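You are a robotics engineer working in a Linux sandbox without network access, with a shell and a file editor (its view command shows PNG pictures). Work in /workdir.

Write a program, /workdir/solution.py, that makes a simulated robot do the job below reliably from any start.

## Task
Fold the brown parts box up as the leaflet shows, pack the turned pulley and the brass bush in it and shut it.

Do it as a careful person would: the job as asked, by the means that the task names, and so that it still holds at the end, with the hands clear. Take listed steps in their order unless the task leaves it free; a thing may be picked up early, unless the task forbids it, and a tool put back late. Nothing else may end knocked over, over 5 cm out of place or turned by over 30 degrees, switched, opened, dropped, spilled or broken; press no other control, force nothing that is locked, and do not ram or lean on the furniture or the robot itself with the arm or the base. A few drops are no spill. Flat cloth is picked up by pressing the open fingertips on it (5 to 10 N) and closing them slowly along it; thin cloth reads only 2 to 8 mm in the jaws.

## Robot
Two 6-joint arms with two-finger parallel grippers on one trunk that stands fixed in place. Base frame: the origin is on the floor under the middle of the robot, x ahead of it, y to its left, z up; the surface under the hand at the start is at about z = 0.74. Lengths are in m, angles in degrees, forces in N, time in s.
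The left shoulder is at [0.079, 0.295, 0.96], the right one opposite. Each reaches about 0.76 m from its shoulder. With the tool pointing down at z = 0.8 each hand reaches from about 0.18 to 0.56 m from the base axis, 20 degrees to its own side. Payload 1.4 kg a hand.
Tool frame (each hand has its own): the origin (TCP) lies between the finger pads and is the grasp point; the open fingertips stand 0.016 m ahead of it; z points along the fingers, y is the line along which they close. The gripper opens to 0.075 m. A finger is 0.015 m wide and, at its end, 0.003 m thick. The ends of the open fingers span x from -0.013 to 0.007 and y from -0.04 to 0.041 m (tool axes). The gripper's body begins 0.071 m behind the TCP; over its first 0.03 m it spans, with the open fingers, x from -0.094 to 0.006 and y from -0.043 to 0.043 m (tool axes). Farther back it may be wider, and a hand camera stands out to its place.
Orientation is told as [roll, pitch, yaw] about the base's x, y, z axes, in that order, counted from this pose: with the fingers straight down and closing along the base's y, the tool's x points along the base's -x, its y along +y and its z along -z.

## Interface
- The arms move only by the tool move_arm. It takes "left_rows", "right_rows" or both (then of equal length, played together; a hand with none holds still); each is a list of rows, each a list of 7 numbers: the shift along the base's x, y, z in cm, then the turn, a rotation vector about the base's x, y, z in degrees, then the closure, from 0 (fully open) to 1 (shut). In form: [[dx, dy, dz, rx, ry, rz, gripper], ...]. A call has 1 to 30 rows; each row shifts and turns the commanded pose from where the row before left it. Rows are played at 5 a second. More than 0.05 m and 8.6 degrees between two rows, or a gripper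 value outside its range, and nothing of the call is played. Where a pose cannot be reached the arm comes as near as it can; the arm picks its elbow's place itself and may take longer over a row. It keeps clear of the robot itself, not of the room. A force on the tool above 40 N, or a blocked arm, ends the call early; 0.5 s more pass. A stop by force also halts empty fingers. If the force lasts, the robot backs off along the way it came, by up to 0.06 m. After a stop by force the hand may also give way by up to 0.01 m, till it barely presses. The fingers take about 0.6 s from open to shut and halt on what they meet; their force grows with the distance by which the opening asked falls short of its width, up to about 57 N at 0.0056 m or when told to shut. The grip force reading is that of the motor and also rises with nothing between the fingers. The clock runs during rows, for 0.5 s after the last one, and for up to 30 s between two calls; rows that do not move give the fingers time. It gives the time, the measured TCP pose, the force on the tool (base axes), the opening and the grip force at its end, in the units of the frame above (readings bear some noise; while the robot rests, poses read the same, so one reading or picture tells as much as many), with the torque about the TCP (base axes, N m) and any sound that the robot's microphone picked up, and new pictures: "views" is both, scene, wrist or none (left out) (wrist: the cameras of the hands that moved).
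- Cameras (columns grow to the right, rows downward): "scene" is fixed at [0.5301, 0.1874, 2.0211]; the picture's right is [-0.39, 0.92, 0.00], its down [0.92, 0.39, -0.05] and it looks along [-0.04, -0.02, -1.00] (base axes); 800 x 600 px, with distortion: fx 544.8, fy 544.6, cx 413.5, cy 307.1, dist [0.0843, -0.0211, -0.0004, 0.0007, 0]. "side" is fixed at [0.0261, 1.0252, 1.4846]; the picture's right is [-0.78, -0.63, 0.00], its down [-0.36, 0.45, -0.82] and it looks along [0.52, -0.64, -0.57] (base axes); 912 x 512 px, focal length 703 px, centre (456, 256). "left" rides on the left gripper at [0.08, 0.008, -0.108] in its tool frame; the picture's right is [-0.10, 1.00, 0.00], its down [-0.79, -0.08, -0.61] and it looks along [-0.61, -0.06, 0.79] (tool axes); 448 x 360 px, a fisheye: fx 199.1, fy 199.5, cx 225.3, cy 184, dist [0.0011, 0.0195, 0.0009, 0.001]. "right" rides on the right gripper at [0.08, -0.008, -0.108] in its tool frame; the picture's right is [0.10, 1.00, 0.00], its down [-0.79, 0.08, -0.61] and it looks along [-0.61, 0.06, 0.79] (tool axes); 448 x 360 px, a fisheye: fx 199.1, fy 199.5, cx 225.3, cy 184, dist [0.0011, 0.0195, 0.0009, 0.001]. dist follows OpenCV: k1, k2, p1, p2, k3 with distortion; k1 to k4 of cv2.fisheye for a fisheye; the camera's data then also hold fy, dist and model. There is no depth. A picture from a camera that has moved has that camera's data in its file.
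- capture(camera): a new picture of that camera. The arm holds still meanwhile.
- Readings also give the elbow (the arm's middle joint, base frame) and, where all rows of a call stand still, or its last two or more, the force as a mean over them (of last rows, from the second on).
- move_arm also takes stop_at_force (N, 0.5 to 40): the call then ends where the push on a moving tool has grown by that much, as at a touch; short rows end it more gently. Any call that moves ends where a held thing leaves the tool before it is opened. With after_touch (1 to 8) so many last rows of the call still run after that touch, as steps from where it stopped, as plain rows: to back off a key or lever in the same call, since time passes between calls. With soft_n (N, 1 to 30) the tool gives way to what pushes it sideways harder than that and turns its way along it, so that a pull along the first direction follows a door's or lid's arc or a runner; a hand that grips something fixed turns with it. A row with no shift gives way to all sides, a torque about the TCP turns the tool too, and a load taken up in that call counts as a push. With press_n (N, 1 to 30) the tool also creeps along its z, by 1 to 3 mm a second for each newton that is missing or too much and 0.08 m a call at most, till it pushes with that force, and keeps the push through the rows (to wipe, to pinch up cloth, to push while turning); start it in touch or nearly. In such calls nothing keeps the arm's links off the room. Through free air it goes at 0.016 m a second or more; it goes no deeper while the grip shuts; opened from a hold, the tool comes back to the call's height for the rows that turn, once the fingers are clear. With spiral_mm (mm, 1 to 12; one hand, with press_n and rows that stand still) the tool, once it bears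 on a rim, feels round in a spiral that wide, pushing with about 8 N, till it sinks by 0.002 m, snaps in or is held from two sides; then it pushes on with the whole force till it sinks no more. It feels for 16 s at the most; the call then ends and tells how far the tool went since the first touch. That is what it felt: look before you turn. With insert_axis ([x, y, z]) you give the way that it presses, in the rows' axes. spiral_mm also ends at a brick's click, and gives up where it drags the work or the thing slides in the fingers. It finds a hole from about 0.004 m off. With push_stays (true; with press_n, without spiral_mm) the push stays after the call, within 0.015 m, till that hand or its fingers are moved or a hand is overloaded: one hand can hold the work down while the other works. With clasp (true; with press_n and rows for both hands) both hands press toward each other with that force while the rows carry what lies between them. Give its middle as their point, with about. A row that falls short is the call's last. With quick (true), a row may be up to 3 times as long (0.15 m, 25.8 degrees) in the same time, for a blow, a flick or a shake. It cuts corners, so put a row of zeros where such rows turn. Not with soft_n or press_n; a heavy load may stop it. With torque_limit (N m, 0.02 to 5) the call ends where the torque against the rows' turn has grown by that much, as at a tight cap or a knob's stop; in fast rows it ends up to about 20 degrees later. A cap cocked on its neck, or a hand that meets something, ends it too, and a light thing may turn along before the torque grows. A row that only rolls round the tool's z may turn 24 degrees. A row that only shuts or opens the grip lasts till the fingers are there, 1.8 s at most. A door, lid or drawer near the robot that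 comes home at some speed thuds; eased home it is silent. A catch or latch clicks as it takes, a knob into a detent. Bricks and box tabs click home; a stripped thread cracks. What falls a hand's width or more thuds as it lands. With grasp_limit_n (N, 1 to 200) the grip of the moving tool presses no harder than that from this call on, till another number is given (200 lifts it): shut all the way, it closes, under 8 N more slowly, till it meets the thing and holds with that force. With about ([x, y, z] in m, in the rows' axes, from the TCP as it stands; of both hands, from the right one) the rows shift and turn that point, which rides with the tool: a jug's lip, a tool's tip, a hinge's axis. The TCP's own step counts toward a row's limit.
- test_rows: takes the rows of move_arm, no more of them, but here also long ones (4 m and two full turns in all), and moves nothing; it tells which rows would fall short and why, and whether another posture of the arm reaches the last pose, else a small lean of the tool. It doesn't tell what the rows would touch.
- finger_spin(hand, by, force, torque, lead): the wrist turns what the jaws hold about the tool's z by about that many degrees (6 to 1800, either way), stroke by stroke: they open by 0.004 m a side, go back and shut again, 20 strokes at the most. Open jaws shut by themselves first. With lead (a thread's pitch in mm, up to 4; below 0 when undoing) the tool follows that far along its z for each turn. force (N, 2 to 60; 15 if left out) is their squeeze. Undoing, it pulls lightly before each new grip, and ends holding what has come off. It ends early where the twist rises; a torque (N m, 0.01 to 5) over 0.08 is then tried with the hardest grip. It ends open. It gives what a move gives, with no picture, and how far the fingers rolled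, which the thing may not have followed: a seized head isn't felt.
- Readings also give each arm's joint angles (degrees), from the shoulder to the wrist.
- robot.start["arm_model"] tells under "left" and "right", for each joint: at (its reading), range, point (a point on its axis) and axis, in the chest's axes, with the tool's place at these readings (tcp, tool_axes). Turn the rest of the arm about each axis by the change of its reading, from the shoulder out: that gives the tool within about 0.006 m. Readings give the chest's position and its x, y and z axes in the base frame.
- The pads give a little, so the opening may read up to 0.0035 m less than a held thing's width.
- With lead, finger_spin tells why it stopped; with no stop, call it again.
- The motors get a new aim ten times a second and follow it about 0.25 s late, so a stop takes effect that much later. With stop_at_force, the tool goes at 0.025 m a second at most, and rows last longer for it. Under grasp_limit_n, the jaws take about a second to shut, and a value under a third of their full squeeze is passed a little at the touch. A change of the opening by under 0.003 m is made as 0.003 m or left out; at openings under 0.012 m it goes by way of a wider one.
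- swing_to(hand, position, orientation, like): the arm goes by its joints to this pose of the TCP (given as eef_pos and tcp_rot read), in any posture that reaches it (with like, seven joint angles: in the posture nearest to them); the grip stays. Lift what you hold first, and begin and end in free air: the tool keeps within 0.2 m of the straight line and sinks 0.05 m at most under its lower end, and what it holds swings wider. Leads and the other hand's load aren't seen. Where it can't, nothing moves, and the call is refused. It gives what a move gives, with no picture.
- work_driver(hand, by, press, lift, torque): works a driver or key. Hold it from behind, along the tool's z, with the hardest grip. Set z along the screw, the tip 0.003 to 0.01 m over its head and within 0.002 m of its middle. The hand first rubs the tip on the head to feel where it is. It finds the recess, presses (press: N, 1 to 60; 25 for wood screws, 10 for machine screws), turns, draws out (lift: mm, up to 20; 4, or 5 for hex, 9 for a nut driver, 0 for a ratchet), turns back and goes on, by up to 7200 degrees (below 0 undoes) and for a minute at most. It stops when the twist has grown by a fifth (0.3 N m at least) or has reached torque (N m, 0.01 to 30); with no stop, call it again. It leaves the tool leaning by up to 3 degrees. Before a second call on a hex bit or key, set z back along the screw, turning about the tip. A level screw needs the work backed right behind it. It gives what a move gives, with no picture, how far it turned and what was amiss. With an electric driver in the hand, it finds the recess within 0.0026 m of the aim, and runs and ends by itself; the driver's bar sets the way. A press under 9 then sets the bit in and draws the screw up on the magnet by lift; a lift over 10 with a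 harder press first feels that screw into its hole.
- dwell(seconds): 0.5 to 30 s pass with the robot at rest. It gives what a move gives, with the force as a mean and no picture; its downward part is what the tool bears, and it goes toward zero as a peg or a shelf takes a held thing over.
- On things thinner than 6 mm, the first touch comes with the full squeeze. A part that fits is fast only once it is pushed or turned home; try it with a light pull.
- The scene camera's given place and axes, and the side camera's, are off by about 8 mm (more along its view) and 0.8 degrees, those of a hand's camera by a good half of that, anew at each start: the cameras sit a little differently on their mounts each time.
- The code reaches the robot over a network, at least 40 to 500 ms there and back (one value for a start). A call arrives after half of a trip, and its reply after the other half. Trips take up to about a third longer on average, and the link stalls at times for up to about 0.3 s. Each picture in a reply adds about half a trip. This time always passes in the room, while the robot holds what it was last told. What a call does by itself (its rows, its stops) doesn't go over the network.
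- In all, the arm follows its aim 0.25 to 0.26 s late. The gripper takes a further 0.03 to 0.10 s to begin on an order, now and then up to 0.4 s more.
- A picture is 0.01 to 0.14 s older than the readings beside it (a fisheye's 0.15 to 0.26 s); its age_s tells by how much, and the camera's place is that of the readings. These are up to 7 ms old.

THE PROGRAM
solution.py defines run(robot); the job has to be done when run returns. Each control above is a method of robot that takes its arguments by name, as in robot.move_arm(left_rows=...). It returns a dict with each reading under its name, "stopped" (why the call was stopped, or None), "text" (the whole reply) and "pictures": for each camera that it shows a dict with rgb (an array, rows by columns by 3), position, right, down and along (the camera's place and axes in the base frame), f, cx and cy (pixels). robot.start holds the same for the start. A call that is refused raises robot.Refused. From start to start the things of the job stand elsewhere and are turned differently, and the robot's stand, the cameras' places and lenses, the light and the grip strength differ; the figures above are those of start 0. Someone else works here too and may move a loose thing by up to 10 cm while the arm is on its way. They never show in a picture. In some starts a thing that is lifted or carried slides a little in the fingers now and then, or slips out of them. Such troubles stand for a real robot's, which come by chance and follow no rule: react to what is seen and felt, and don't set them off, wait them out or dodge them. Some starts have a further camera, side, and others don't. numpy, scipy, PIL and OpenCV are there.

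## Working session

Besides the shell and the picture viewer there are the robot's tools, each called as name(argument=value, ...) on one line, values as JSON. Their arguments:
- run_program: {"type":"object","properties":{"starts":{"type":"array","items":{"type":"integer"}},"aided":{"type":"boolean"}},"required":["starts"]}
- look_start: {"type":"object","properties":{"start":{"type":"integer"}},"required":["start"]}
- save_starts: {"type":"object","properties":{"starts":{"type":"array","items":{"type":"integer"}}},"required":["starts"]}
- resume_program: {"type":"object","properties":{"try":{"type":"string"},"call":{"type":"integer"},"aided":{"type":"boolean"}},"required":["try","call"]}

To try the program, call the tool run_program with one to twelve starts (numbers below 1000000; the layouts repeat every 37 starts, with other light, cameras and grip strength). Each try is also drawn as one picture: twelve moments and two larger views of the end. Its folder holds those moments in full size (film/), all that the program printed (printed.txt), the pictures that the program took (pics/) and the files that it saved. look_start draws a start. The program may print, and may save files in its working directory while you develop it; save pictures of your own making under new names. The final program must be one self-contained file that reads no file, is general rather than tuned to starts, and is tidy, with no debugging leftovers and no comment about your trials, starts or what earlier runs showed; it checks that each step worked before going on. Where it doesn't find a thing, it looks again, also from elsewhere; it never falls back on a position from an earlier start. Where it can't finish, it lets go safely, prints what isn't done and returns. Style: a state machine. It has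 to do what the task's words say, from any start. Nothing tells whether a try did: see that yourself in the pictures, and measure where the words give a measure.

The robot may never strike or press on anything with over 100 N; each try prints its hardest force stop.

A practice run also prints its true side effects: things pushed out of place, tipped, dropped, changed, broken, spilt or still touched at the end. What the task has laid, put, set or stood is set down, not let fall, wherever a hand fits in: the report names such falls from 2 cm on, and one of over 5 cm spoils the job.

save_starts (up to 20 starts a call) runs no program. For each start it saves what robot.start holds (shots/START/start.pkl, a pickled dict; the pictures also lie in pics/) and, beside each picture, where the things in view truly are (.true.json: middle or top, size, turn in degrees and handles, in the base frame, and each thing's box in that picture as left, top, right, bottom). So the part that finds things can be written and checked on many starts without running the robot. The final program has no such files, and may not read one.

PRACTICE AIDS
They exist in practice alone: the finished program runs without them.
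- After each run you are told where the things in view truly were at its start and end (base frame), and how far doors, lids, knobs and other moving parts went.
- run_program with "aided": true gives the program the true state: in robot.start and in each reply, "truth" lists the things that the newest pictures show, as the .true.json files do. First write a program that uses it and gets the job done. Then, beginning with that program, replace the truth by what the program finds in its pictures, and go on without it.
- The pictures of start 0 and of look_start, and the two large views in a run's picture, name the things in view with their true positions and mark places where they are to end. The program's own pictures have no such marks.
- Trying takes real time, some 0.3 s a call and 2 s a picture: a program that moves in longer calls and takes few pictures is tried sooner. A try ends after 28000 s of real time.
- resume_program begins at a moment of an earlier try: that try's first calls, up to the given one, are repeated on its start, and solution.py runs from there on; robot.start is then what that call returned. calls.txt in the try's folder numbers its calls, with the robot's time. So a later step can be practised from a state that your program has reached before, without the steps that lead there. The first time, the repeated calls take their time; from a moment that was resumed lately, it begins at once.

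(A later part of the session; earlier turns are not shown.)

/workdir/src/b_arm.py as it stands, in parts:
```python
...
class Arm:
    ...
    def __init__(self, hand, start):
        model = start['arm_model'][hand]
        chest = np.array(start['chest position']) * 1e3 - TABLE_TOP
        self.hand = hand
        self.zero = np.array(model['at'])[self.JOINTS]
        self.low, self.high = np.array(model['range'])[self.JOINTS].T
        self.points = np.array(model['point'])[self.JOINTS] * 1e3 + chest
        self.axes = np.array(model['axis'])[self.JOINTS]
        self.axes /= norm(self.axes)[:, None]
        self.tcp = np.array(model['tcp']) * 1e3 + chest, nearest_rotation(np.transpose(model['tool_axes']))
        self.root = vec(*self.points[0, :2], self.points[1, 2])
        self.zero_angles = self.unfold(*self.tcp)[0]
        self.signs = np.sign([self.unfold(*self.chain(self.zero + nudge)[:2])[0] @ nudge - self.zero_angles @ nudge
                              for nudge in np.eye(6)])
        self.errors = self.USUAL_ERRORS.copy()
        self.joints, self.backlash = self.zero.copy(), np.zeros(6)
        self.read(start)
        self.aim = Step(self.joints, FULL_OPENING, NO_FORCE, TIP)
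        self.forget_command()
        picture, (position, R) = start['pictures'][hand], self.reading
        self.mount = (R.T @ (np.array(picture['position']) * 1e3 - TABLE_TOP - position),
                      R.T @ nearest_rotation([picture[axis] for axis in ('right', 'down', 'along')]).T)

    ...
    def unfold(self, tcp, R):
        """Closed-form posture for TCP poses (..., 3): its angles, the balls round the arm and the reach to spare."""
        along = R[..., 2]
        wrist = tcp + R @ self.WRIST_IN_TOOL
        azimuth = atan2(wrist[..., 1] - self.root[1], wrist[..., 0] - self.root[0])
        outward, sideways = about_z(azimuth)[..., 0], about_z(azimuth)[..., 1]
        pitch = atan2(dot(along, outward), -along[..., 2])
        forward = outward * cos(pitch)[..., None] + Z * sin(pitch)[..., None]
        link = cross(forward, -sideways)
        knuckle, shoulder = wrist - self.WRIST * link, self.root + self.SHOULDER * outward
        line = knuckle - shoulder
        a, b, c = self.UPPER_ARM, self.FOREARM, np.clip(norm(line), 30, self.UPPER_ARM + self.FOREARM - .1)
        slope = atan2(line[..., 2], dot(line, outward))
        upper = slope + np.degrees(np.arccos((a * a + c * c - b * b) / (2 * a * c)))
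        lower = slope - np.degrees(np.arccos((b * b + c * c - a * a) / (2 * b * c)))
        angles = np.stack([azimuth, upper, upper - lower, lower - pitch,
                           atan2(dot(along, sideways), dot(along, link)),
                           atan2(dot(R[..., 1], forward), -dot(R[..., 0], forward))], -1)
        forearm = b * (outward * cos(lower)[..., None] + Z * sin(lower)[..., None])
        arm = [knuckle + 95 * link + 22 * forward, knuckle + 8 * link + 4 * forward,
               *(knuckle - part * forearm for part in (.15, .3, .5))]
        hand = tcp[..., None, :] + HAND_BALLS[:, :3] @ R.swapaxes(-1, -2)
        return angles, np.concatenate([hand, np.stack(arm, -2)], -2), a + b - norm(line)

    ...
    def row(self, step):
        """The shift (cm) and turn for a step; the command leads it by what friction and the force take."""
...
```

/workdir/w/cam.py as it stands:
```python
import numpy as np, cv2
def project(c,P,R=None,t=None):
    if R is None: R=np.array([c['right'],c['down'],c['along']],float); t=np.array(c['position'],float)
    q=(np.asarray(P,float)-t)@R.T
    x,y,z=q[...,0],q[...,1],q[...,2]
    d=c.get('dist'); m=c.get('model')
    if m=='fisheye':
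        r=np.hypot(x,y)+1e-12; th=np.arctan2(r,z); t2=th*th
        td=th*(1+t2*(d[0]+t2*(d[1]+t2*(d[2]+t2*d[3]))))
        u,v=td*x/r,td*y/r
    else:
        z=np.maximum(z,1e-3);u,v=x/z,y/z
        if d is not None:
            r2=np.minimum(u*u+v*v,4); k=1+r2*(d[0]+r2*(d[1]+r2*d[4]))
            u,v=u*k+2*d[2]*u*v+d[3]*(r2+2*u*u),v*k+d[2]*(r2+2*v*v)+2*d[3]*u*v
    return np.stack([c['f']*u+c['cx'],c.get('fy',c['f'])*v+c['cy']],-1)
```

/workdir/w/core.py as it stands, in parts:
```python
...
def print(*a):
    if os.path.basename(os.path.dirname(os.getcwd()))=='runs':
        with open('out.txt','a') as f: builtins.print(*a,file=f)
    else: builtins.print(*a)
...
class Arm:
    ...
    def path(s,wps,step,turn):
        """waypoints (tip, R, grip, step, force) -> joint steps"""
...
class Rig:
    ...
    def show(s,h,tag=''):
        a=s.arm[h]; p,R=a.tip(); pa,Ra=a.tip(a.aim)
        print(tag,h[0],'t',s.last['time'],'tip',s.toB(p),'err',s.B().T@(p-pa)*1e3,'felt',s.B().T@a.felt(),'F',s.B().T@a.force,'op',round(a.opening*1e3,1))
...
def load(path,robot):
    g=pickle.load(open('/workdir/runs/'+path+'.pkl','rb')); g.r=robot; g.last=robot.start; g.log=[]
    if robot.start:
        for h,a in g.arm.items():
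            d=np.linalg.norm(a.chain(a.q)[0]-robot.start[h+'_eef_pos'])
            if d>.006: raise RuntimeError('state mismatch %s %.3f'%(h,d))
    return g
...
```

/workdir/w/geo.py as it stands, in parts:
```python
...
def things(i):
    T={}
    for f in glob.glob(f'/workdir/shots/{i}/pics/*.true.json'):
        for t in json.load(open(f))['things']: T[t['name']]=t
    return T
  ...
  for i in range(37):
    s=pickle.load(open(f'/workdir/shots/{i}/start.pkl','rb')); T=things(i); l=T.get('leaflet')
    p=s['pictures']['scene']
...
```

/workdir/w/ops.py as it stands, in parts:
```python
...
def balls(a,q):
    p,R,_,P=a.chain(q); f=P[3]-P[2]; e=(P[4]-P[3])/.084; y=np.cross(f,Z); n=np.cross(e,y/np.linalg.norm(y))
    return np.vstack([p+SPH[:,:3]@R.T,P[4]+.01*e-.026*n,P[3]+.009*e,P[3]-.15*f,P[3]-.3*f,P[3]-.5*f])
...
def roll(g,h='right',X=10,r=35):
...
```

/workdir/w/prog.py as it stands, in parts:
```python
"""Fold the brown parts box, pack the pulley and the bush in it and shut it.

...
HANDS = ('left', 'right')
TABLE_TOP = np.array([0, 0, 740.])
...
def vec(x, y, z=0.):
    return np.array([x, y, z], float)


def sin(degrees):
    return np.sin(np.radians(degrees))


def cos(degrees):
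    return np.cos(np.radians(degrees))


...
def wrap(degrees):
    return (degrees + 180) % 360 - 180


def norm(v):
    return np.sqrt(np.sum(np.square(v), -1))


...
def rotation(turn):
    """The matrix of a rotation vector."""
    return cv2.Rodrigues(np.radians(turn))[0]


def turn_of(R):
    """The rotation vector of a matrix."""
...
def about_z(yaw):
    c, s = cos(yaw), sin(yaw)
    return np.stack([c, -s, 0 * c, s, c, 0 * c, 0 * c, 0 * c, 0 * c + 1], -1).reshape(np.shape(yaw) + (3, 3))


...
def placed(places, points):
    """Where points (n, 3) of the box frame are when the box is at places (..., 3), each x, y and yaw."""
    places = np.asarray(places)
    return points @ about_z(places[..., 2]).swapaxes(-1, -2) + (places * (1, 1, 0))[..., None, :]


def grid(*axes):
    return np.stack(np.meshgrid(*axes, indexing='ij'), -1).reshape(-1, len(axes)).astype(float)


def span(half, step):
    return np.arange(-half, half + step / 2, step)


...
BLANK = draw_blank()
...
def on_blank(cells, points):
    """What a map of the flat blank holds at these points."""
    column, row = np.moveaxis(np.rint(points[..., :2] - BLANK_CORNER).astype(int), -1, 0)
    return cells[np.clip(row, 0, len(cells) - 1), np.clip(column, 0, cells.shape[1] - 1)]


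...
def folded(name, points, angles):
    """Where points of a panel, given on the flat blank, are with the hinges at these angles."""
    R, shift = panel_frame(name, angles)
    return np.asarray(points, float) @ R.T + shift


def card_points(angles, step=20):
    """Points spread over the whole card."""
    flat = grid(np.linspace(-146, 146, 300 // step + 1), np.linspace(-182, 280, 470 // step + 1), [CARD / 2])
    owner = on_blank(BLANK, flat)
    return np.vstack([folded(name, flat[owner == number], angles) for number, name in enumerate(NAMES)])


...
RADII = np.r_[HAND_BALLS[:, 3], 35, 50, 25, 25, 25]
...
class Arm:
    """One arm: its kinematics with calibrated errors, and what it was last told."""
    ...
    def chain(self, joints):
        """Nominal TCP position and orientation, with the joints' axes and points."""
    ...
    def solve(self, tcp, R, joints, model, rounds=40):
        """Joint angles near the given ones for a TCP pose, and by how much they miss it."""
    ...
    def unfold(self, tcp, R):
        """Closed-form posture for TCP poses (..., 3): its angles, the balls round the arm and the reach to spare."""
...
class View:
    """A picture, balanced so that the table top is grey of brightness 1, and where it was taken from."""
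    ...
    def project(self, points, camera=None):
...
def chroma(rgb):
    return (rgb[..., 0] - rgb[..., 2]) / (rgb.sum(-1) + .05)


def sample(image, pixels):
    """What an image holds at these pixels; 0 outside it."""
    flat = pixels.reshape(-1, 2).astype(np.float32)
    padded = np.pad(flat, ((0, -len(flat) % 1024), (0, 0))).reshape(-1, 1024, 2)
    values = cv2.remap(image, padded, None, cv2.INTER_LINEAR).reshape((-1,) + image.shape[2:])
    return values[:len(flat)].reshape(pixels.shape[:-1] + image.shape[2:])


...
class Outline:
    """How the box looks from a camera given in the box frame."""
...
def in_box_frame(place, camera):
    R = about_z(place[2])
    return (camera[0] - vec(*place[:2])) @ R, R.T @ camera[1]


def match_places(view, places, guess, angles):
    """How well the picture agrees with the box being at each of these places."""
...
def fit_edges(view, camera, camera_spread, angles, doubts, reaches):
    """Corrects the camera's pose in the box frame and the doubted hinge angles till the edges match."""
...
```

```bash
cd /workdir && python3 - <<'E'
import sys,pickle; sys.path.insert(0,'/workdir/w')
from prog import *
import core,ops
np.set_printoptions(precision=1,suppress=True,linewidth=200)
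s=pickle.load(open('/workdir/shots/10/start.pkl','rb'))
for h in HANDS:
    a=Arm(h,s); o=core.Arm(h,s)
    for q in ([0,45,90,45,90,0.],[0,30,70,80,90,0.]):
        q=np.array(q); p,R,A,P=a.chain(q); b=ops.balls(o,np.radians(q))*1e3-TABLE_TOP; n=a.unfold(p,R)[1]
        print(h,R[:,2],P[3],P[4]-P[3],b[14]-P[3],n[14]-P[3],b[15]-P[3],n[15]-P[3])
E
cat w/collfit.py | head -30
```

```text
left [-0. -0. -1.] [482.3 300.  275.8] [ 39.6   0.1 -74. ] [ 67.2   0.1 -70.5] [ 22.1   0.  -94.3] [ 4.2  0.  -7.9] [ 4.1  0.  -7.3]
left [-0. -0. -1.] [463.7 300.  465.2] [ 39.6   0.1 -74. ] [ 67.2   0.1 -70.5] [ 22.1   0.  -94.3] [ 4.2  0.  -7.9] [ 4.1  0.  -7.3]
right [-0. -0. -1.] [ 482.3 -300.   275.8] [ 39.5  -0.  -74.1] [ 67.1  -0.  -70.7] [ 22.    0.  -94.4] [ 4.2 -0.  -7.9] [ 4.   0.  -7.4]
right [-0. -0. -1.] [ 463.7 -300.   465.2] [ 39.5  -0.  -74.1] [ 67.1  -0.  -70.7] [ 22.    0.  -94.4] [ 4.2 -0.  -7.9] [ 4.   0.  -7.4]
import sys; sys.path.insert(0,'/workdir/w')
from core import *
from scipy.optimize import least_squares
np.set_printoptions(precision=3,suppress=True,linewidth=200)
s=pickle.load(open('/workdir/shots/10/start.pkl','rb')); arm={h:Arm(h,s) for h in SIDES}
L=pickle.load(open('/workdir/runs/023_start10/coll.pkl','rb'))
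def fr(h,q):
    p,R,A_,P=arm[h].chain(q); return p,R,P
def edge(o):
    k=o['k']; qs=o['qs']
    f=np.clip(max(o['short'][0]/.01,o['short'][1]/57*.15/.01),0,1.5)
    return qs[k-1][0]+(qs[k-2][0]-qs[k-1][0])*f
AA=[(fr(o['h'],edge(o)),fr(*list(o['Q'].items())[0]),o['gr']) for o in L if not o['body'] and o['why']=='the arm would meet the other arm' and 2<o['k']<30 and max(e for q,e in o['qs'])<1e-3]
BB=[(fr(o['h'],edge(o)),o['gr']) for o in L if o['body'] and o['why']=="the arm would meet the robot's body" and 2<o['k']<30 and max(e for q,e in o['qs'])<1e-3]
def st(F): return [np.array([f[i] for f in F]) for i in range(3)]
Fa,Fb,G=st([a[0] for a in AA]),st([a[1] for a in AA]),np.array([a[2] for a in AA]); Fc,Gc=st([b[0] for b in BB]),np.array([b[1] for b in BB])
# tool spheres x,y,z,r (y mirrored when nonzero); finger spheres follow opening
x0=np.array([[-.003,0,.005,.012],[-.025,.005,-.035,.022],[-.005,.03,-.08,.02],[-.08,.03,-.08,.02],[-.04,.035,-.085,.02],[-.044,0,-.13,.04],[.095,0,-.115,.02],[.04,0,-.12,.012],[-.044,0,-.165,.04],[-.08,0,-.15,.02],[0,0,0,.04],[0,0,0,.045],[.1,0,0,.04],[0,0,0,.03]]).ravel()
def spheres(F,G,x):
    p,R,P=F; S=x.reshape(-1,4); C=[];r=[]
    for i,(a,b,c,d) in enumerate(S[:10]):
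        for sg in ((1,-1) if i<5 else (1,)):
            y=sg*(b+(.0376*(1-G) if i<2 else 0*G)) if i<5 else 0*G
            C.append(p+R[:,:,0]*a+R[:,:,1]*y[:,None]+R[:,:,2]*c); r.append(d)
    e=P[:,4]-P[:,3]; f=P[:,3]-P[:,2]; e=e/np.linalg.norm(e,axis=1)[:,None]; y=np.cross(f,Z_); y/=np.linalg.norm(y,axis=1)[:,None]; n=np.cross(e,y)
    for k,o in ((10,4),(11,3),(12,4)): C.append(P[:,o]+e*S[k,0]*(1 if k<12 else .1)+n*S[k,2]); r.append(S[k,3])
    for t in (.15,.3,.5): C.append(P[:,3]-f*t); r.append(S[13,3])
    return np.stack(C,1),np.array(r)
Z_=np.array([0,0,1.])
x0[12*4+2]=.04; x0[10*4+2]=-.02
```

```bash
cd /workdir && sed -i 's/knuckle + 95 \* link + 22 \* forward/knuckle + 70 * link + 68 * forward/' src/b_arm.py && python3 - <<'E'
import sys,pickle; sys.path.insert(0,'/workdir/w')
from prog import *
import geo
ims=[]
for i in (0,2,4,5,9,10,12,13,20,22,24,29):
    s=pickle.load(open(f'/workdir/shots/{i}/start.pkl','rb')); T=geo.things(i); row=[]
    for n in ('turned pulley','brass bush'):
        c=np.array(T[n]['centre'])*1e3-TABLE_TOP
        for k in ('right','scene'):
            v=View(s['pictures'][k]); g=grid(span(70,1.),span(70,1.),[17])+c*(1,1,0)
            row.append(np.clip(sample(v.rgb,v.project(g)).reshape(141,141,3)[::-1,::-1,::-1]*120,0,255).astype(np.uint8))
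    ims.append(np.hstack(row))
cv2.imwrite('w/m.png',np.vstack([np.hstack(ims[k:k+2]) for k in range(0,12,2)]))
print(T['turned pulley'],T['brass bush'])
E
```

```text
{'name': 'turned pulley', 'centre': [0.439, -0.313, 0.748], 'size': [0.056, 0.056, 0.017], 'yaw': -30.0, 'tilt': 0, 'foot_top_z': [0.74, 0.757], 'box': [4, 179, 19, 197]} {'name': 'brass bush', 'centre': [0.318, -0.257, 0.749], 'size': [0.048, 0.048, 0.018], 'yaw': 129.0, 'tilt': 0, 'foot_top_z': [0.74, 0.758], 'box': [-8, 142, 7, 162]}
```

View /workdir/w/m.png

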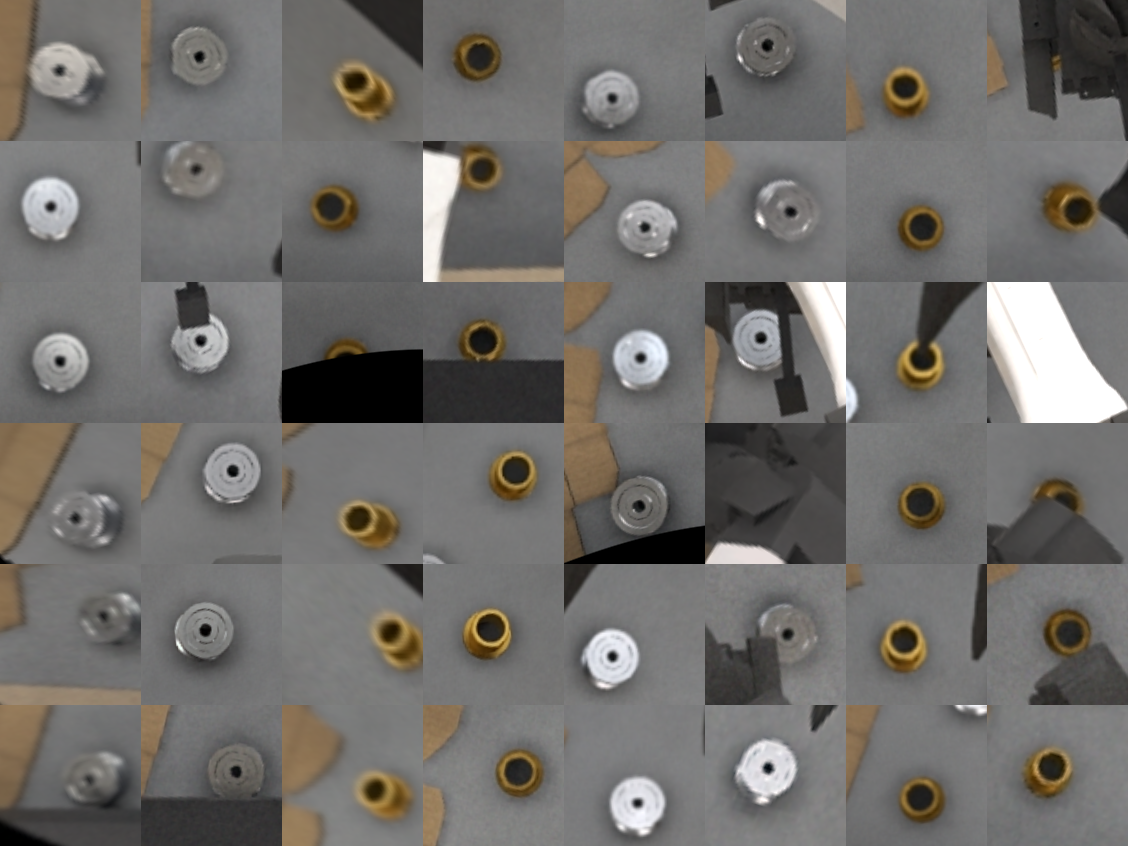

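```bash
cd /workdir && f(){ sed -e "s/'//g" -e 's/box \[.*\] [-0-9.]* [0-9.]* {/{/' -e 's/ felt .* op/ op/' -e 's/: /:/g' -e 's/  */ /g' -e 's/\(lfe\|rfe\|ls\|rs\|lbe\|rbe\):[-0-9]*,\? \?//g' -e 's/ t [0-9.]* / /' $1; }; f runs/037_start10/out.txt | grep -v -e '^ *box moved' | head -52 | tr '\n' ';'; echo; echo; f runs/039_start10/out.txt | grep -v '^left' | tr '\n' ';'; echo; echo; f runs/042_start10/out.txt | tr '\n' ';'; echo; echo; f runs/057_start10/out.txt | sed 's/\(fw\|iw\|wt\):[-0-9]*,\? \?//g' | tr '\n' ';'
```

```text
bite r tip [ 0.9 -179.6 0.6] err [0.9 4. 0.6] op 37.8;lift 39 r 62 lead 0.3 r tip [ 2. -171.5 38.9] err [ 2. -1.7 -3.9] op 37.8; {fw:10, iw:9, rlw:1, wt:10};lift 59 r 66 lead 1.0 r tip [ 1.4 -156.8 56.7] err [ 1.5 -9.4 -3.7] op 37.8; {fw:10, iw:14, rlw:1, wt:27};!! clearance [ 5.6 68.4];lift 88 r 60 lead 0.7 r tip [ 1.5 -124.6 59.7] err [ 1.5 4.2 -6.3] op 37.5; {iw:13, rlw:1, wt:74};!! clearance [ 5.6 68.4];lift 89 r 60 lead 0.4 r tip [ 1.6 -124.4 59.8] err [ 1.6 4.4 -6.2] op 37.5; {iw:13, rlw:1, wt:74};held {iw:11, rlw:1, wt:76};!! clearance [ 5.6 68.4];poked {fw:1, iw:1, rlw:1, wt:41};SAVED poked 503.0;curl {fw:43, iw:8, rlw:1, wt:79}; {fw:20, iw:1, rlw:1, wt:45};SAVED curl 515.1;hold l tip [-27.8 102.7 0.6] err [-2.8 2.7 -2.4] op 0.0; {fw:20, iw:1, rlw:1, wt:45};45 0 r tip [ 8.4 -160.9 54.1] err [-1.6 -1.7 -2. ] op 60.2; {fw:23, iw:1, rlw:1, wt:47};60 10 r tip [ 9.1 -133.7 75.8] err [-0.9 -1. 0.5] op 59.9; {bw:4, fw:32, iw:3, rlw:1, wt:57};72 25 r tip [ 10.7 -103.4 84.1] err [ 0.7 -0. 0.6] op 59.9; {bw:6, fw:41, iw:6, rlw:1, wt:70};78 45 r tip [ 10.6 -76.6 82.2] err [0.6 1.7 0.7] op 54.9; {bw:6, fw:54, iw:7, rlw:1, wt:76};80 65 r tip [ 9.2 -67.2 69.3] err [-0.8 -2.2 -3.3] op 54.9; {fw:66, iw:7, rlw:1, wt:76};82 85 r tip [ 8.9 -60.4 57.6] err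 [-1.1 -4.6 -2.6] op 54.9; {fw:67, iw:8, rlw:1, wt:88};85 100 r tip [ 8.8 -54.9 54.3] err [-1.2 -9.3 2.5] op 44.0; {fw:75, iw:9, rlw:1, wt:88};88 112 r tip [ 10.1 -50.1 46.5] err [ 0.1 -5.6 4.1] op 46.5; {fw:80, iw:11, rlw:1, wt:93};90 125 r tip [ 10.3 -48.8 47.2] err [ 0.3 -3.6 11.9] op 43.1; {fw:81, iw:14, rlw:1, wt:91};90 140 r tip [ 10.4 -49.4 46.9] err [ 0.4 -1.4 16.9] op 38.9; {fw:82, iw:24, rlw:1, wt:85};90 152 r tip [ 10.7 -52.1 44.3] err [ 0.7 -1.2 16.7] op 28.6; {fw:85, iw:72, rlw:1, wt:60};90 162 r tip [ 11.1 -56.2 30.3] err [ 1.1 -2.7 4.2] op 23.0; {fw:89, iw:68, rlw:1, wt:90};90 170 r tip [ 10.7 -56.7 30.5] err [ 0.7 -0.9 5.3] op 17.9; {fw:89, iw:72, rlw:1, wt:91};SAVED roll 548.8; {bw:1, fw:89, iw:73, rlw:1, wt:90}; r tip [ 11. -53.1 33.4] err [1. 5.8 9. ] op 16.5; {bw:1, fw:89, iw:74, rlw:1, wt:89};{right back ear:84.8, right side:91.3, front wall:88.9, left side:91.0, wall top:89.3, left front ear:89.6, right lid wing:1.3, right front ear:89.6, back wall:1.4, inner wall:74.5, left back ear:82.7, lid:0.1, left lid wing:0.4, lid flap:-0.0}; {fw:50, iw:40, rlw:1, wt:52};

 r tip [ 13.8 -44.3 14.9] err [3.8 1.2 5.9] op 36.4; {fw:88, iw:60, rlw:1, wt:90};30 r tip [ 14.8 -48.4 12.8] err [4.8 0.1 3.8] op 30.0; {fw:89, iw:63, rlw:1, wt:94}; >> 554.5 [stopped in row 3 (right hand):the held thing left the tool; the commanded pose is now the measured one];STOP stopped in row 3 (right hand):the held thing left the tool; the commanded pose is now the measured one;26 r tip [ 13.8 -49.6 12.6] err [0. 0.9 0.4] op 25.8; {fw:89, iw:66, rlw:1, wt:95};22 r tip [ 13.3 -51.2 12.2] err [3.3 1.3 3.2] op 23.0; {fw:89, iw:75, rlw:1, wt:89}; >> 557.8 [stopped in row 4 (right hand):the held thing left the tool; the commanded pose is now the measured one];STOP stopped in row 4 (right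 hand):the held thing left the tool; the commanded pose is now the measured one;18 r tip [ 11.8 -56. 12.6] err [-1.1 0.2 -0.7] op 9.0; {fw:90, iw:110, rlw:1, wt:70};14 r tip [ 10.4 -57.1 9.6] err [ 0.4 -0.6 0.6] op 14.0; {fw:90, iw:109, rlw:1, wt:70};8 r tip [ 10.8 -57.6 9.4] err [0.8 0.9 0.4] op 8.7; {fw:90, iw:110, rlw:1, wt:70};0 r tip [ 10.6 -58.2 9.3] err [0.6 0.3 0.3] op 8.7; {fw:90, iw:110, rlw:1, wt:70}; r tip [ 10.3 -58.5 9.2] err [0.3 0. 0.2] op 8.7; {fw:90, iw:110, rlw:1, wt:70};SAVED pinch 570.6; {fw:90, iw:109, rlw:1, wt:70}; {fw:90, iw:109, rlw:1, wt:70};

 r tip [ 9.4 -56.5 22. ] err [-0.6 0.5 -0. ] op 29.7; {fw:89.8, wt:69.8, iw:108.2} 29.7 0.0; r tip [ 9. -57.2 20.5] err [-1. 0.8 -1.5] op 11.8;light {fw:89.8, wt:69.8, iw:108.2} 11.8 0.0; r tip [ 9.1 -57.3 20.3] err [-0.9 0.7 -1.7] op 9.8;down {fw:89.9, wt:69.3, iw:109.6} 9.8 12.3; r tip [ 8.8 -57.5 18.9] err [-1.2 0.5 -1.1] op 9.2;down {fw:89.7, wt:78.1, iw:102.2} 9.2 9.7; >> 613.9 [heard:click, click]; r tip [ 9. -57.6 15.1] err [-1. 0.4 -2.9] op 9.5;down {fw:89.7, wt:80.3, iw:100.0} 9.5 11.3; r tip [ 9.4 -57.8 1.7] err [ -0.6 0.2 -14.3] op 9.0;down {fw:89.7, wt:81.9, iw:98.5} 9.0 8.7;unload {fw:89.7, wt:81.9, iw:98.5} 9.0 8.7;open {fw:89.6, wt:81.4, iw:97.8} 22.1 0.1; {fw:90, iw:98, rlw:1, wt:81};SAVED seated 619.7;

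 {bw:88, llw:91, l:70, lf:112, rlw:99, }; r tip [ -3.6 -23.2 77. ] err [-3.6 5.5 2.5] op 40.0; {bw:88, llw:91, l:72, lf:111, rlw:99, }; r tip [ -2.6 -23.4 77.1] err [-2.6 6. 3.6] op 40.3; {bw:88, llw:91, l:72, lf:110, rlw:99, }; r tip [ -1.7 -29.5 72.1] err [-1.7 2.6 -0.5] op 41.2; {bw:90, llw:91, l:76, lf:100, rlw:99, }; r tip [ -0.3 -33.5 71.5] err [-0.3 1.6 -0.1] op 46.2; {bw:88, llw:91, l:80, lf:96, rlw:99, }; r tip [ -0.2 -36.1 71.3] err [-0.2 3.1 0.4] op 52.4; {bw:87, llw:91, l:82, lf:95, rlw:99, };SAVED tucked 1002.2; r tip [ 0.2 -39.7 55.7] err [ 0.2 1.8 -4.8] op 52.1; {bw:88, llw:91, l:95, lf:84, rlw:99, }; {bw:88, llw:91, l:95, lf:84, rlw:99, }; {bw:88, llw:91, l:95, lf:84, rlw:99, }; {bw:88, llw:91, l:95, lf:84, rlw:99, };SAVED shut 1037.6;
```

```bash
cd /workdir && cat > src/d_track.py <<'E'
class Tracker:
    """Where the box is and how it is folded. The flat blank also serves to calibrate the arms."""

    LOOSE = np.array([20., 20, 5])
    NEARBY = grid(span(132, 12), span(132, 12), span(30, 5))
    CLOSE = grid(span(8, 4), span(8, 4), span(3, 1.5))
    ANYWHERE = grid(np.arange(200, 640, 20), np.arange(-260, 420, 20), np.arange(-180, 180, 8))

    def __init__(self, arms):
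        self.arms, self.place, self.angles = arms, None, {}
        self.spread = np.diag(np.r_[Arm.ERROR_SPREAD, Arm.ERROR_SPREAD, self.LOOSE] ** 2)
        self.anchor = None

    def search(self, views):
        """The likeliest places of the box on the whole table, each turned another way."""
        guess = vec(400, 100, -90) if self.place is None else self.place
        scores = sum(np.maximum(match_places(view, self.ANYWHERE, guess, self.angles), -.2) for view in views)
        places = []
        for place in self.ANYWHERE[np.argsort(-scores)[:2000]]:
            if all(abs(wrap(place[2] - known[2])) > 30 for known in places):
                places.append(place)
        return places[:3]

    def predict(self, arm, place):
        """The hand camera in the box frame, how it changes with the unknowns, and its scatter between views."""
        def camera(x):
            return in_box_frame(place + x[-3:], arm.camera(arm.joints, arm.backlash, arm.errors + x[:-3]))

        count = len(arm.errors)
        first = HANDS.index(arm.hand) * count
        now, H = camera(np.zeros(count + 3)), np.zeros((6, len(self.spread)))
        for column, nudge in zip([*range(first, first + count), -3, -2, -1], .01 * np.eye(count + 3)):
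            H[:, column] = camera_change(now, camera(nudge)) / .01
        joints = H[:, first:first + 6]
        return now, H, joints @ joints.T * .06 ** 2 + np.diag([.3] * 3 + [.05] * 3) ** 2

    def locate(self, arm, view, doubts, calibrate=False):
        """Updates the place and the doubted hinges (name: lowest and highest angle). False if they don't show."""
        place, angles = self.place, dict(self.angles)
        for offsets in self.NEARBY, self.CLOSE:
            scores = match_places(view, place + offsets, place, angles) - 1e-4 * norm(offsets * (1, 1, 3))
            place = place + offsets[np.argmax(scores)]
        camera, H, scatter = self.predict(arm, place)
        for name, (low, high) in doubts.items():
            tried = np.arange(low, high + 1, 4.)
            support = [Outline(view, camera, {**angles, name: angle}).support() for angle in tried]
            angles[name] = tried[np.argmax(support - .3 * abs(tried - angles.get(name, 0)))]
        spread = H[:, :-3] @ self.spread[:-3, :-3] @ H[:, :-3].T + H[:, -3:] * self.LOOSE ** 2 @ H[:, -3:].T + scatter
        give = {**{name: 1.5 for name, angle in angles.items() if angle > 15}, **dict.fromkeys(doubts, 8)}
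        fit = fit_edges(view, camera, spread, angles, give, (16, 12, 8, 5, 3, 3) if calibrate else (8, 6, 4, 3, 3))
        if fit.matched < 45 or fit.conflict > .08:
            return False
        self.place = place + self.LOOSE ** 2 * (H[:, -3:].T @ np.linalg.solve(spread, fit.change))
        self.angles.update({name: fit.angles[name] for name in doubts})
        if calibrate and fit.matched > 90:
            self.learn(arm, (camera[0] + fit.change[:3], camera[1] @ rotation(fit.change[3:])), fit.spread[:6, :6])
        elif not calibrate:
            self.anchor = None
        return True

    def learn(self, arm, seen, seen_spread):
        """A Kalman step on both arms' errors and the place where the blank has been lying."""
        for moved in self.anchor is None, True:
            if moved:
                self.anchor = self.place
                self.spread[-3:], self.spread[:, -3:] = 0, 0
                self.spread[-3:, -3:] = np.diag(self.LOOSE ** 2)
            camera, H, scatter = self.predict(arm, self.anchor)
            surprise, S = camera_change(camera, seen), H @ self.spread @ H.T + scatter + seen_spread
            if surprise @ np.linalg.solve(S, surprise) < 45:
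                gain = self.spread @ H.T @ np.linalg.inv(S)
                self.spread -= gain @ S @ gain.T
                change = gain @ surprise
                for hand, part in zip(HANDS, np.split(change[:-3], 2)):
                    self.arms[hand].errors += part
                self.place = self.anchor = self.anchor + change[-3:]
                return

    def points(self):
        return placed(self.place, card_points(self.angles))


def camera_change(before, after):
    return np.r_[after[0] - before[0], turn_of(before[1].T @ after[1])]


# ---------------------------------------------------------------- the parts and the room

Part = namedtuple('Part', 'name height width bore rings chroma slot')
PARTS = (Part('pulley', 17, 54.5, 3, (11, 20), (-.12, .09), vec(-42, 3)),
         Part('bush', 18, 37, 7, (16,), (.24, 1), vec(24, 3)))
PART_RADIUS = 28


def find_part(view, part, middle, reach, floor=0, allowed=None):
    """Looks for the part's dark bore in a ring of its metal. Gives its place and how clearly it shows."""
    cell, offsets = 1.5, span(reach + 24, 1.5)
    points = grid(offsets, offsets, [0]) + vec(*middle[:2], floor + part.height)
    colours = sample(view.rgb, view.project(points)).reshape(len(offsets), len(offsets), 3)
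    colours = cv2.GaussianBlur(colours, (0, 0), .8)
    light = colours.mean(2)
    metal = light * ((chroma(colours) > part.chroma[0]) & (chroma(colours) < part.chroma[1]))
    ring = np.sort([np.roll(metal, (round(radius * cos(angle) / cell), round(radius * sin(angle) / cell)), (0, 1))
                    for radius in part.rings for angle in range(0, 360, 30)], 0)[1]
    bore = cv2.GaussianBlur(light, (0, 0), part.bore / cell / 2)
    clarity = ((ring - bore) / (ring + .25)).ravel() * (abs(points - vec(*middle[:2]))[:, :2].max(1) <= reach)
    if allowed:
        clarity *= allowed(points)
    best = np.argmax(clarity)
    darkness = np.maximum(ring.ravel()[best] - light.ravel(), 0) * (norm(points - points[best]) < 2 * part.bore) + 1e-9
    return (darkness @ points / darkness.sum()) * (1, 1, 0), clarity[best]


class Room:
    """A map of the table: how far its top goes and where the leaflet stands."""

    CELL, CORNER, SHAPE, LEAFLET_HEIGHT = 10, np.array([100, -750]), (80, 165), 270

    def __init__(self):
        self.cells = np.c_[grid(*map(np.arange, self.SHAPE)) * self.CELL + self.CORNER, np.zeros(np.prod(self.SHAPE))]
        self.views = []
        self.inside, self.apart = np.full(self.SHAPE, 100.), np.full(self.SHAPE, 500.)

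    def draw(self, box_place):
        def disc(mm):
            return cv2.getStructuringElement(cv2.MORPH_ELLIPSE, (mm // self.CELL,) * 2)

        bare, paper = np.zeros((2,) + self.SHAPE, np.uint8)
        for view in self.views:
            colours = sample(view.rgb, view.project(self.cells[:, None] + grid(span(3, 3), span(3, 3), [0])))
            light, green = colours.mean(2), colours[..., 1] / (colours.sum(2) + .01) - 1 / 3
            grey = (abs(chroma(colours).mean(1)) < .03) & (abs(green.mean(1)) < .015) & (np.ptp(light, axis=1) < .2)
            grey &= (light.mean(1) > .62) & (light.mean(1) < 1.3)
            bare |= cv2.morphologyEx(grey.reshape(self.SHAPE).astype(np.uint8), cv2.MORPH_OPEN, disc(50))
            paper |= ((light.max(1) > 1.05) & (chroma(colours).min(1) < .1) & ~grey).reshape(self.SHAPE)
        card = on_blank(BLANK, (self.cells - vec(*box_place[:2])) @ about_z(box_place[2])).reshape(self.SHAPE) >= 0
        pieces = ndimage.label(bare | cv2.dilate(card.astype(np.uint8), disc(90)))[0]
        bare = ((bare > 0) & (pieces == np.bincount(pieces[card]).argmax())) | card
        top = cv2.fillConvexPoly(np.zeros(self.SHAPE, np.uint8), cv2.convexHull(np.argwhere(bare)[:, ::-1]), 1)
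        self.inside = ndimage.distance_transform_edt(np.pad(top, 1))[1:-1, 1:-1] * self.CELL
        hidden = cv2.morphologyEx((~bare).astype(np.uint8) & cv2.dilate(paper, disc(70)), cv2.MORPH_OPEN, disc(70))
        pieces, count = ndimage.label(hidden & top)
        sizes = ndimage.sum(paper, pieces, range(1, count + 1))
        if count and max(sizes) * self.CELL ** 2 > 80 * 80:
            self.apart = ndimage.distance_transform_edt(pieces != 1 + np.argmax(sizes)) * self.CELL

    def lookup(self, cells, points):
        index = np.rint((points[..., :2] - self.CORNER) / self.CELL).astype(int)
        return cells[np.clip(index[..., 0], 0, self.SHAPE[0] - 1), np.clip(index[..., 1], 0, self.SHAPE[1] - 1)]

    def on_table(self, points):
        """How far points are from the table's edges."""
        return self.lookup(self.inside, points)

    def from_leaflet(self, points):
        above = points[..., 2] - self.LEAFLET_HEIGHT
        return np.hypot(self.lookup(self.apart, points), np.maximum(above, 0))

    def gap(self, balls):
        return (self.from_leaflet(balls) - RADII).min(-1)


E
cat > w/t9.py <<'E'
import sys,pickle,time; sys.path.insert(0,'/workdir/w')
from prog import *
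import geo
ims=[]; out=[]
for i in range(37):
    s=pickle.load(open(f'/workdir/shots/{i}/start.pkl','rb')); T=geo.things(i); b=T['brown parts box']; true=np.r_[np.array(b['centre'][:2])*1e3,b['yaw']]
    V={k:View(p) for k,p in s['pictures'].items() if k!='side'}
    r=Room(); r.views=list(V.values()); r.draw(true)
    g=grid(np.arange(900,99,-5),np.arange(890,-751,-5),[0]); v=V['scene']
    im=np.clip(sample(v.rgb,v.project(g)).reshape(161,-1,3)[...,::-1]*110,0,255).astype(np.uint8).copy()
    for m,c in ((r.on_table(g)>5,(0,255,0)),(r.from_leaflet(g)<5,(0,0,255))):
        cv2.drawContours(im,cv2.findContours(m.reshape(161,-1).astype(np.uint8),cv2.RETR_LIST,cv2.CHAIN_APPROX_NONE)[0],-1,c,1)
    cv2.putText(im,str(i),(5,25),0,0.7,(0,255,255),2); ims.append(im)
    o=[]
    for p,n in zip(PARTS,('turned pulley','brass bush')):
        for k in ('scene','right'):
            at,c=find_part(V[k],p,vec(400,-100),300,allowed=lambda q:(r.on_table(q)>15)&(r.from_leaflet(q)>30))
            o.append('%d/%.2f'%(norm(at[:2]-np.array(T[n]['centre'][:2])*1e3),c))
    out.append(f'{i}: '+' '.join(o))
ims+=[ims[0]*0]*3
cv2.imwrite('w/m.png',np.vstack([np.hstack(ims[r*5:r*5+5]) for r in range(8)])); print(' | '.join(out))
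E
./build; time python3 w/t9.py
```

```text
0: 18/0.69 10/0.56 19/0.34 175/0.00 | 1: 198/0.24 15/0.66 69/-0.00 14/0.41 | 2: 25/0.64 35/0.51 124/-0.00 20/0.53 | 3: 22/0.54 4/0.63 22/0.25 123/0.00 | 4: 44/0.49 19/0.64 147/-0.00 22/0.34 | 5: 15/0.61 19/0.59 19/0.28 16/0.45 | 6: 20/0.56 11/0.66 130/-0.00 14/0.31 | 7: 15/0.49 4/0.48 13/0.32 100/-0.00 | 8: 28/0.43 15/0.66 36/-0.00 17/0.34 | 9: 446/0.38 13/0.67 211/-0.00 211/0.00 | 10: 20/0.67 8/0.67 143/0.00 9/0.04 | 11: 21/0.72 16/0.40 21/0.30 16/0.49 | 12: 30/0.72 25/0.50 53/-0.00 53/0.00 | 13: 205/0.18 13/0.62 107/-0.00 10/0.32 | 14: 10/0.69 8/0.56 11/0.08 158/0.00 | 15: 10/0.67 23/0.65 103/0.00 103/0.00 | 16: 7/0.70 7/0.67 144/-0.00 144/-0.00 | 17: 27/0.50 19/0.65 113/-0.00 18/0.14 | 18: 8/0.56 15/0.61 59/0.00 18/0.07 | 19: 12/0.69 10/0.63 11/0.21 11/0.39 | 20: 6/0.73 37/0.37 9/0.07 179/0.00 | 21: 15/0.71 30/0.47 13/0.04 18/0.19 | 22: 13/0.55 31/0.70 12/0.24 13/0.38 | 23: 20/0.71 19/0.71 157/-0.00 16/0.38 | 24: 24/0.55 48/0.23 24/0.33 38/0.00 | 25: 1/0.51 28/0.26 0/0.38 23/0.09 | 26: 16/0.62 32/0.52 17/0.24 141/0.00 | 27: 172/0.25 12/0.70 43/0.00 13/0.24 | 28: 5/0.70 1/0.67 5/0.24 3/0.29 | 29: 10/0.75 27/0.65 177/-0.00 22/0.42 | 30: 5/0.63 8/0.68 2/0.32 11/0.43 | 31: 3/0.73 18/0.23 2/0.38 15/0.15 | 32: 273/0.27 9/0.68 196/-0.00 5/0.35 | 33: 10/0.55 5/0.61 12/0.38 6/0.14 | 34: 23/0.77 83/0.14 21/0.50 47/0.00 | 35: 3/0.66 488/0.06 12/-0.00 27/0.31 | 36: 16/0.68 15/0.66 17/0.38 12/0.36
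real	0m25.001s
user	0m41.047s
sys	0m1.285s
```

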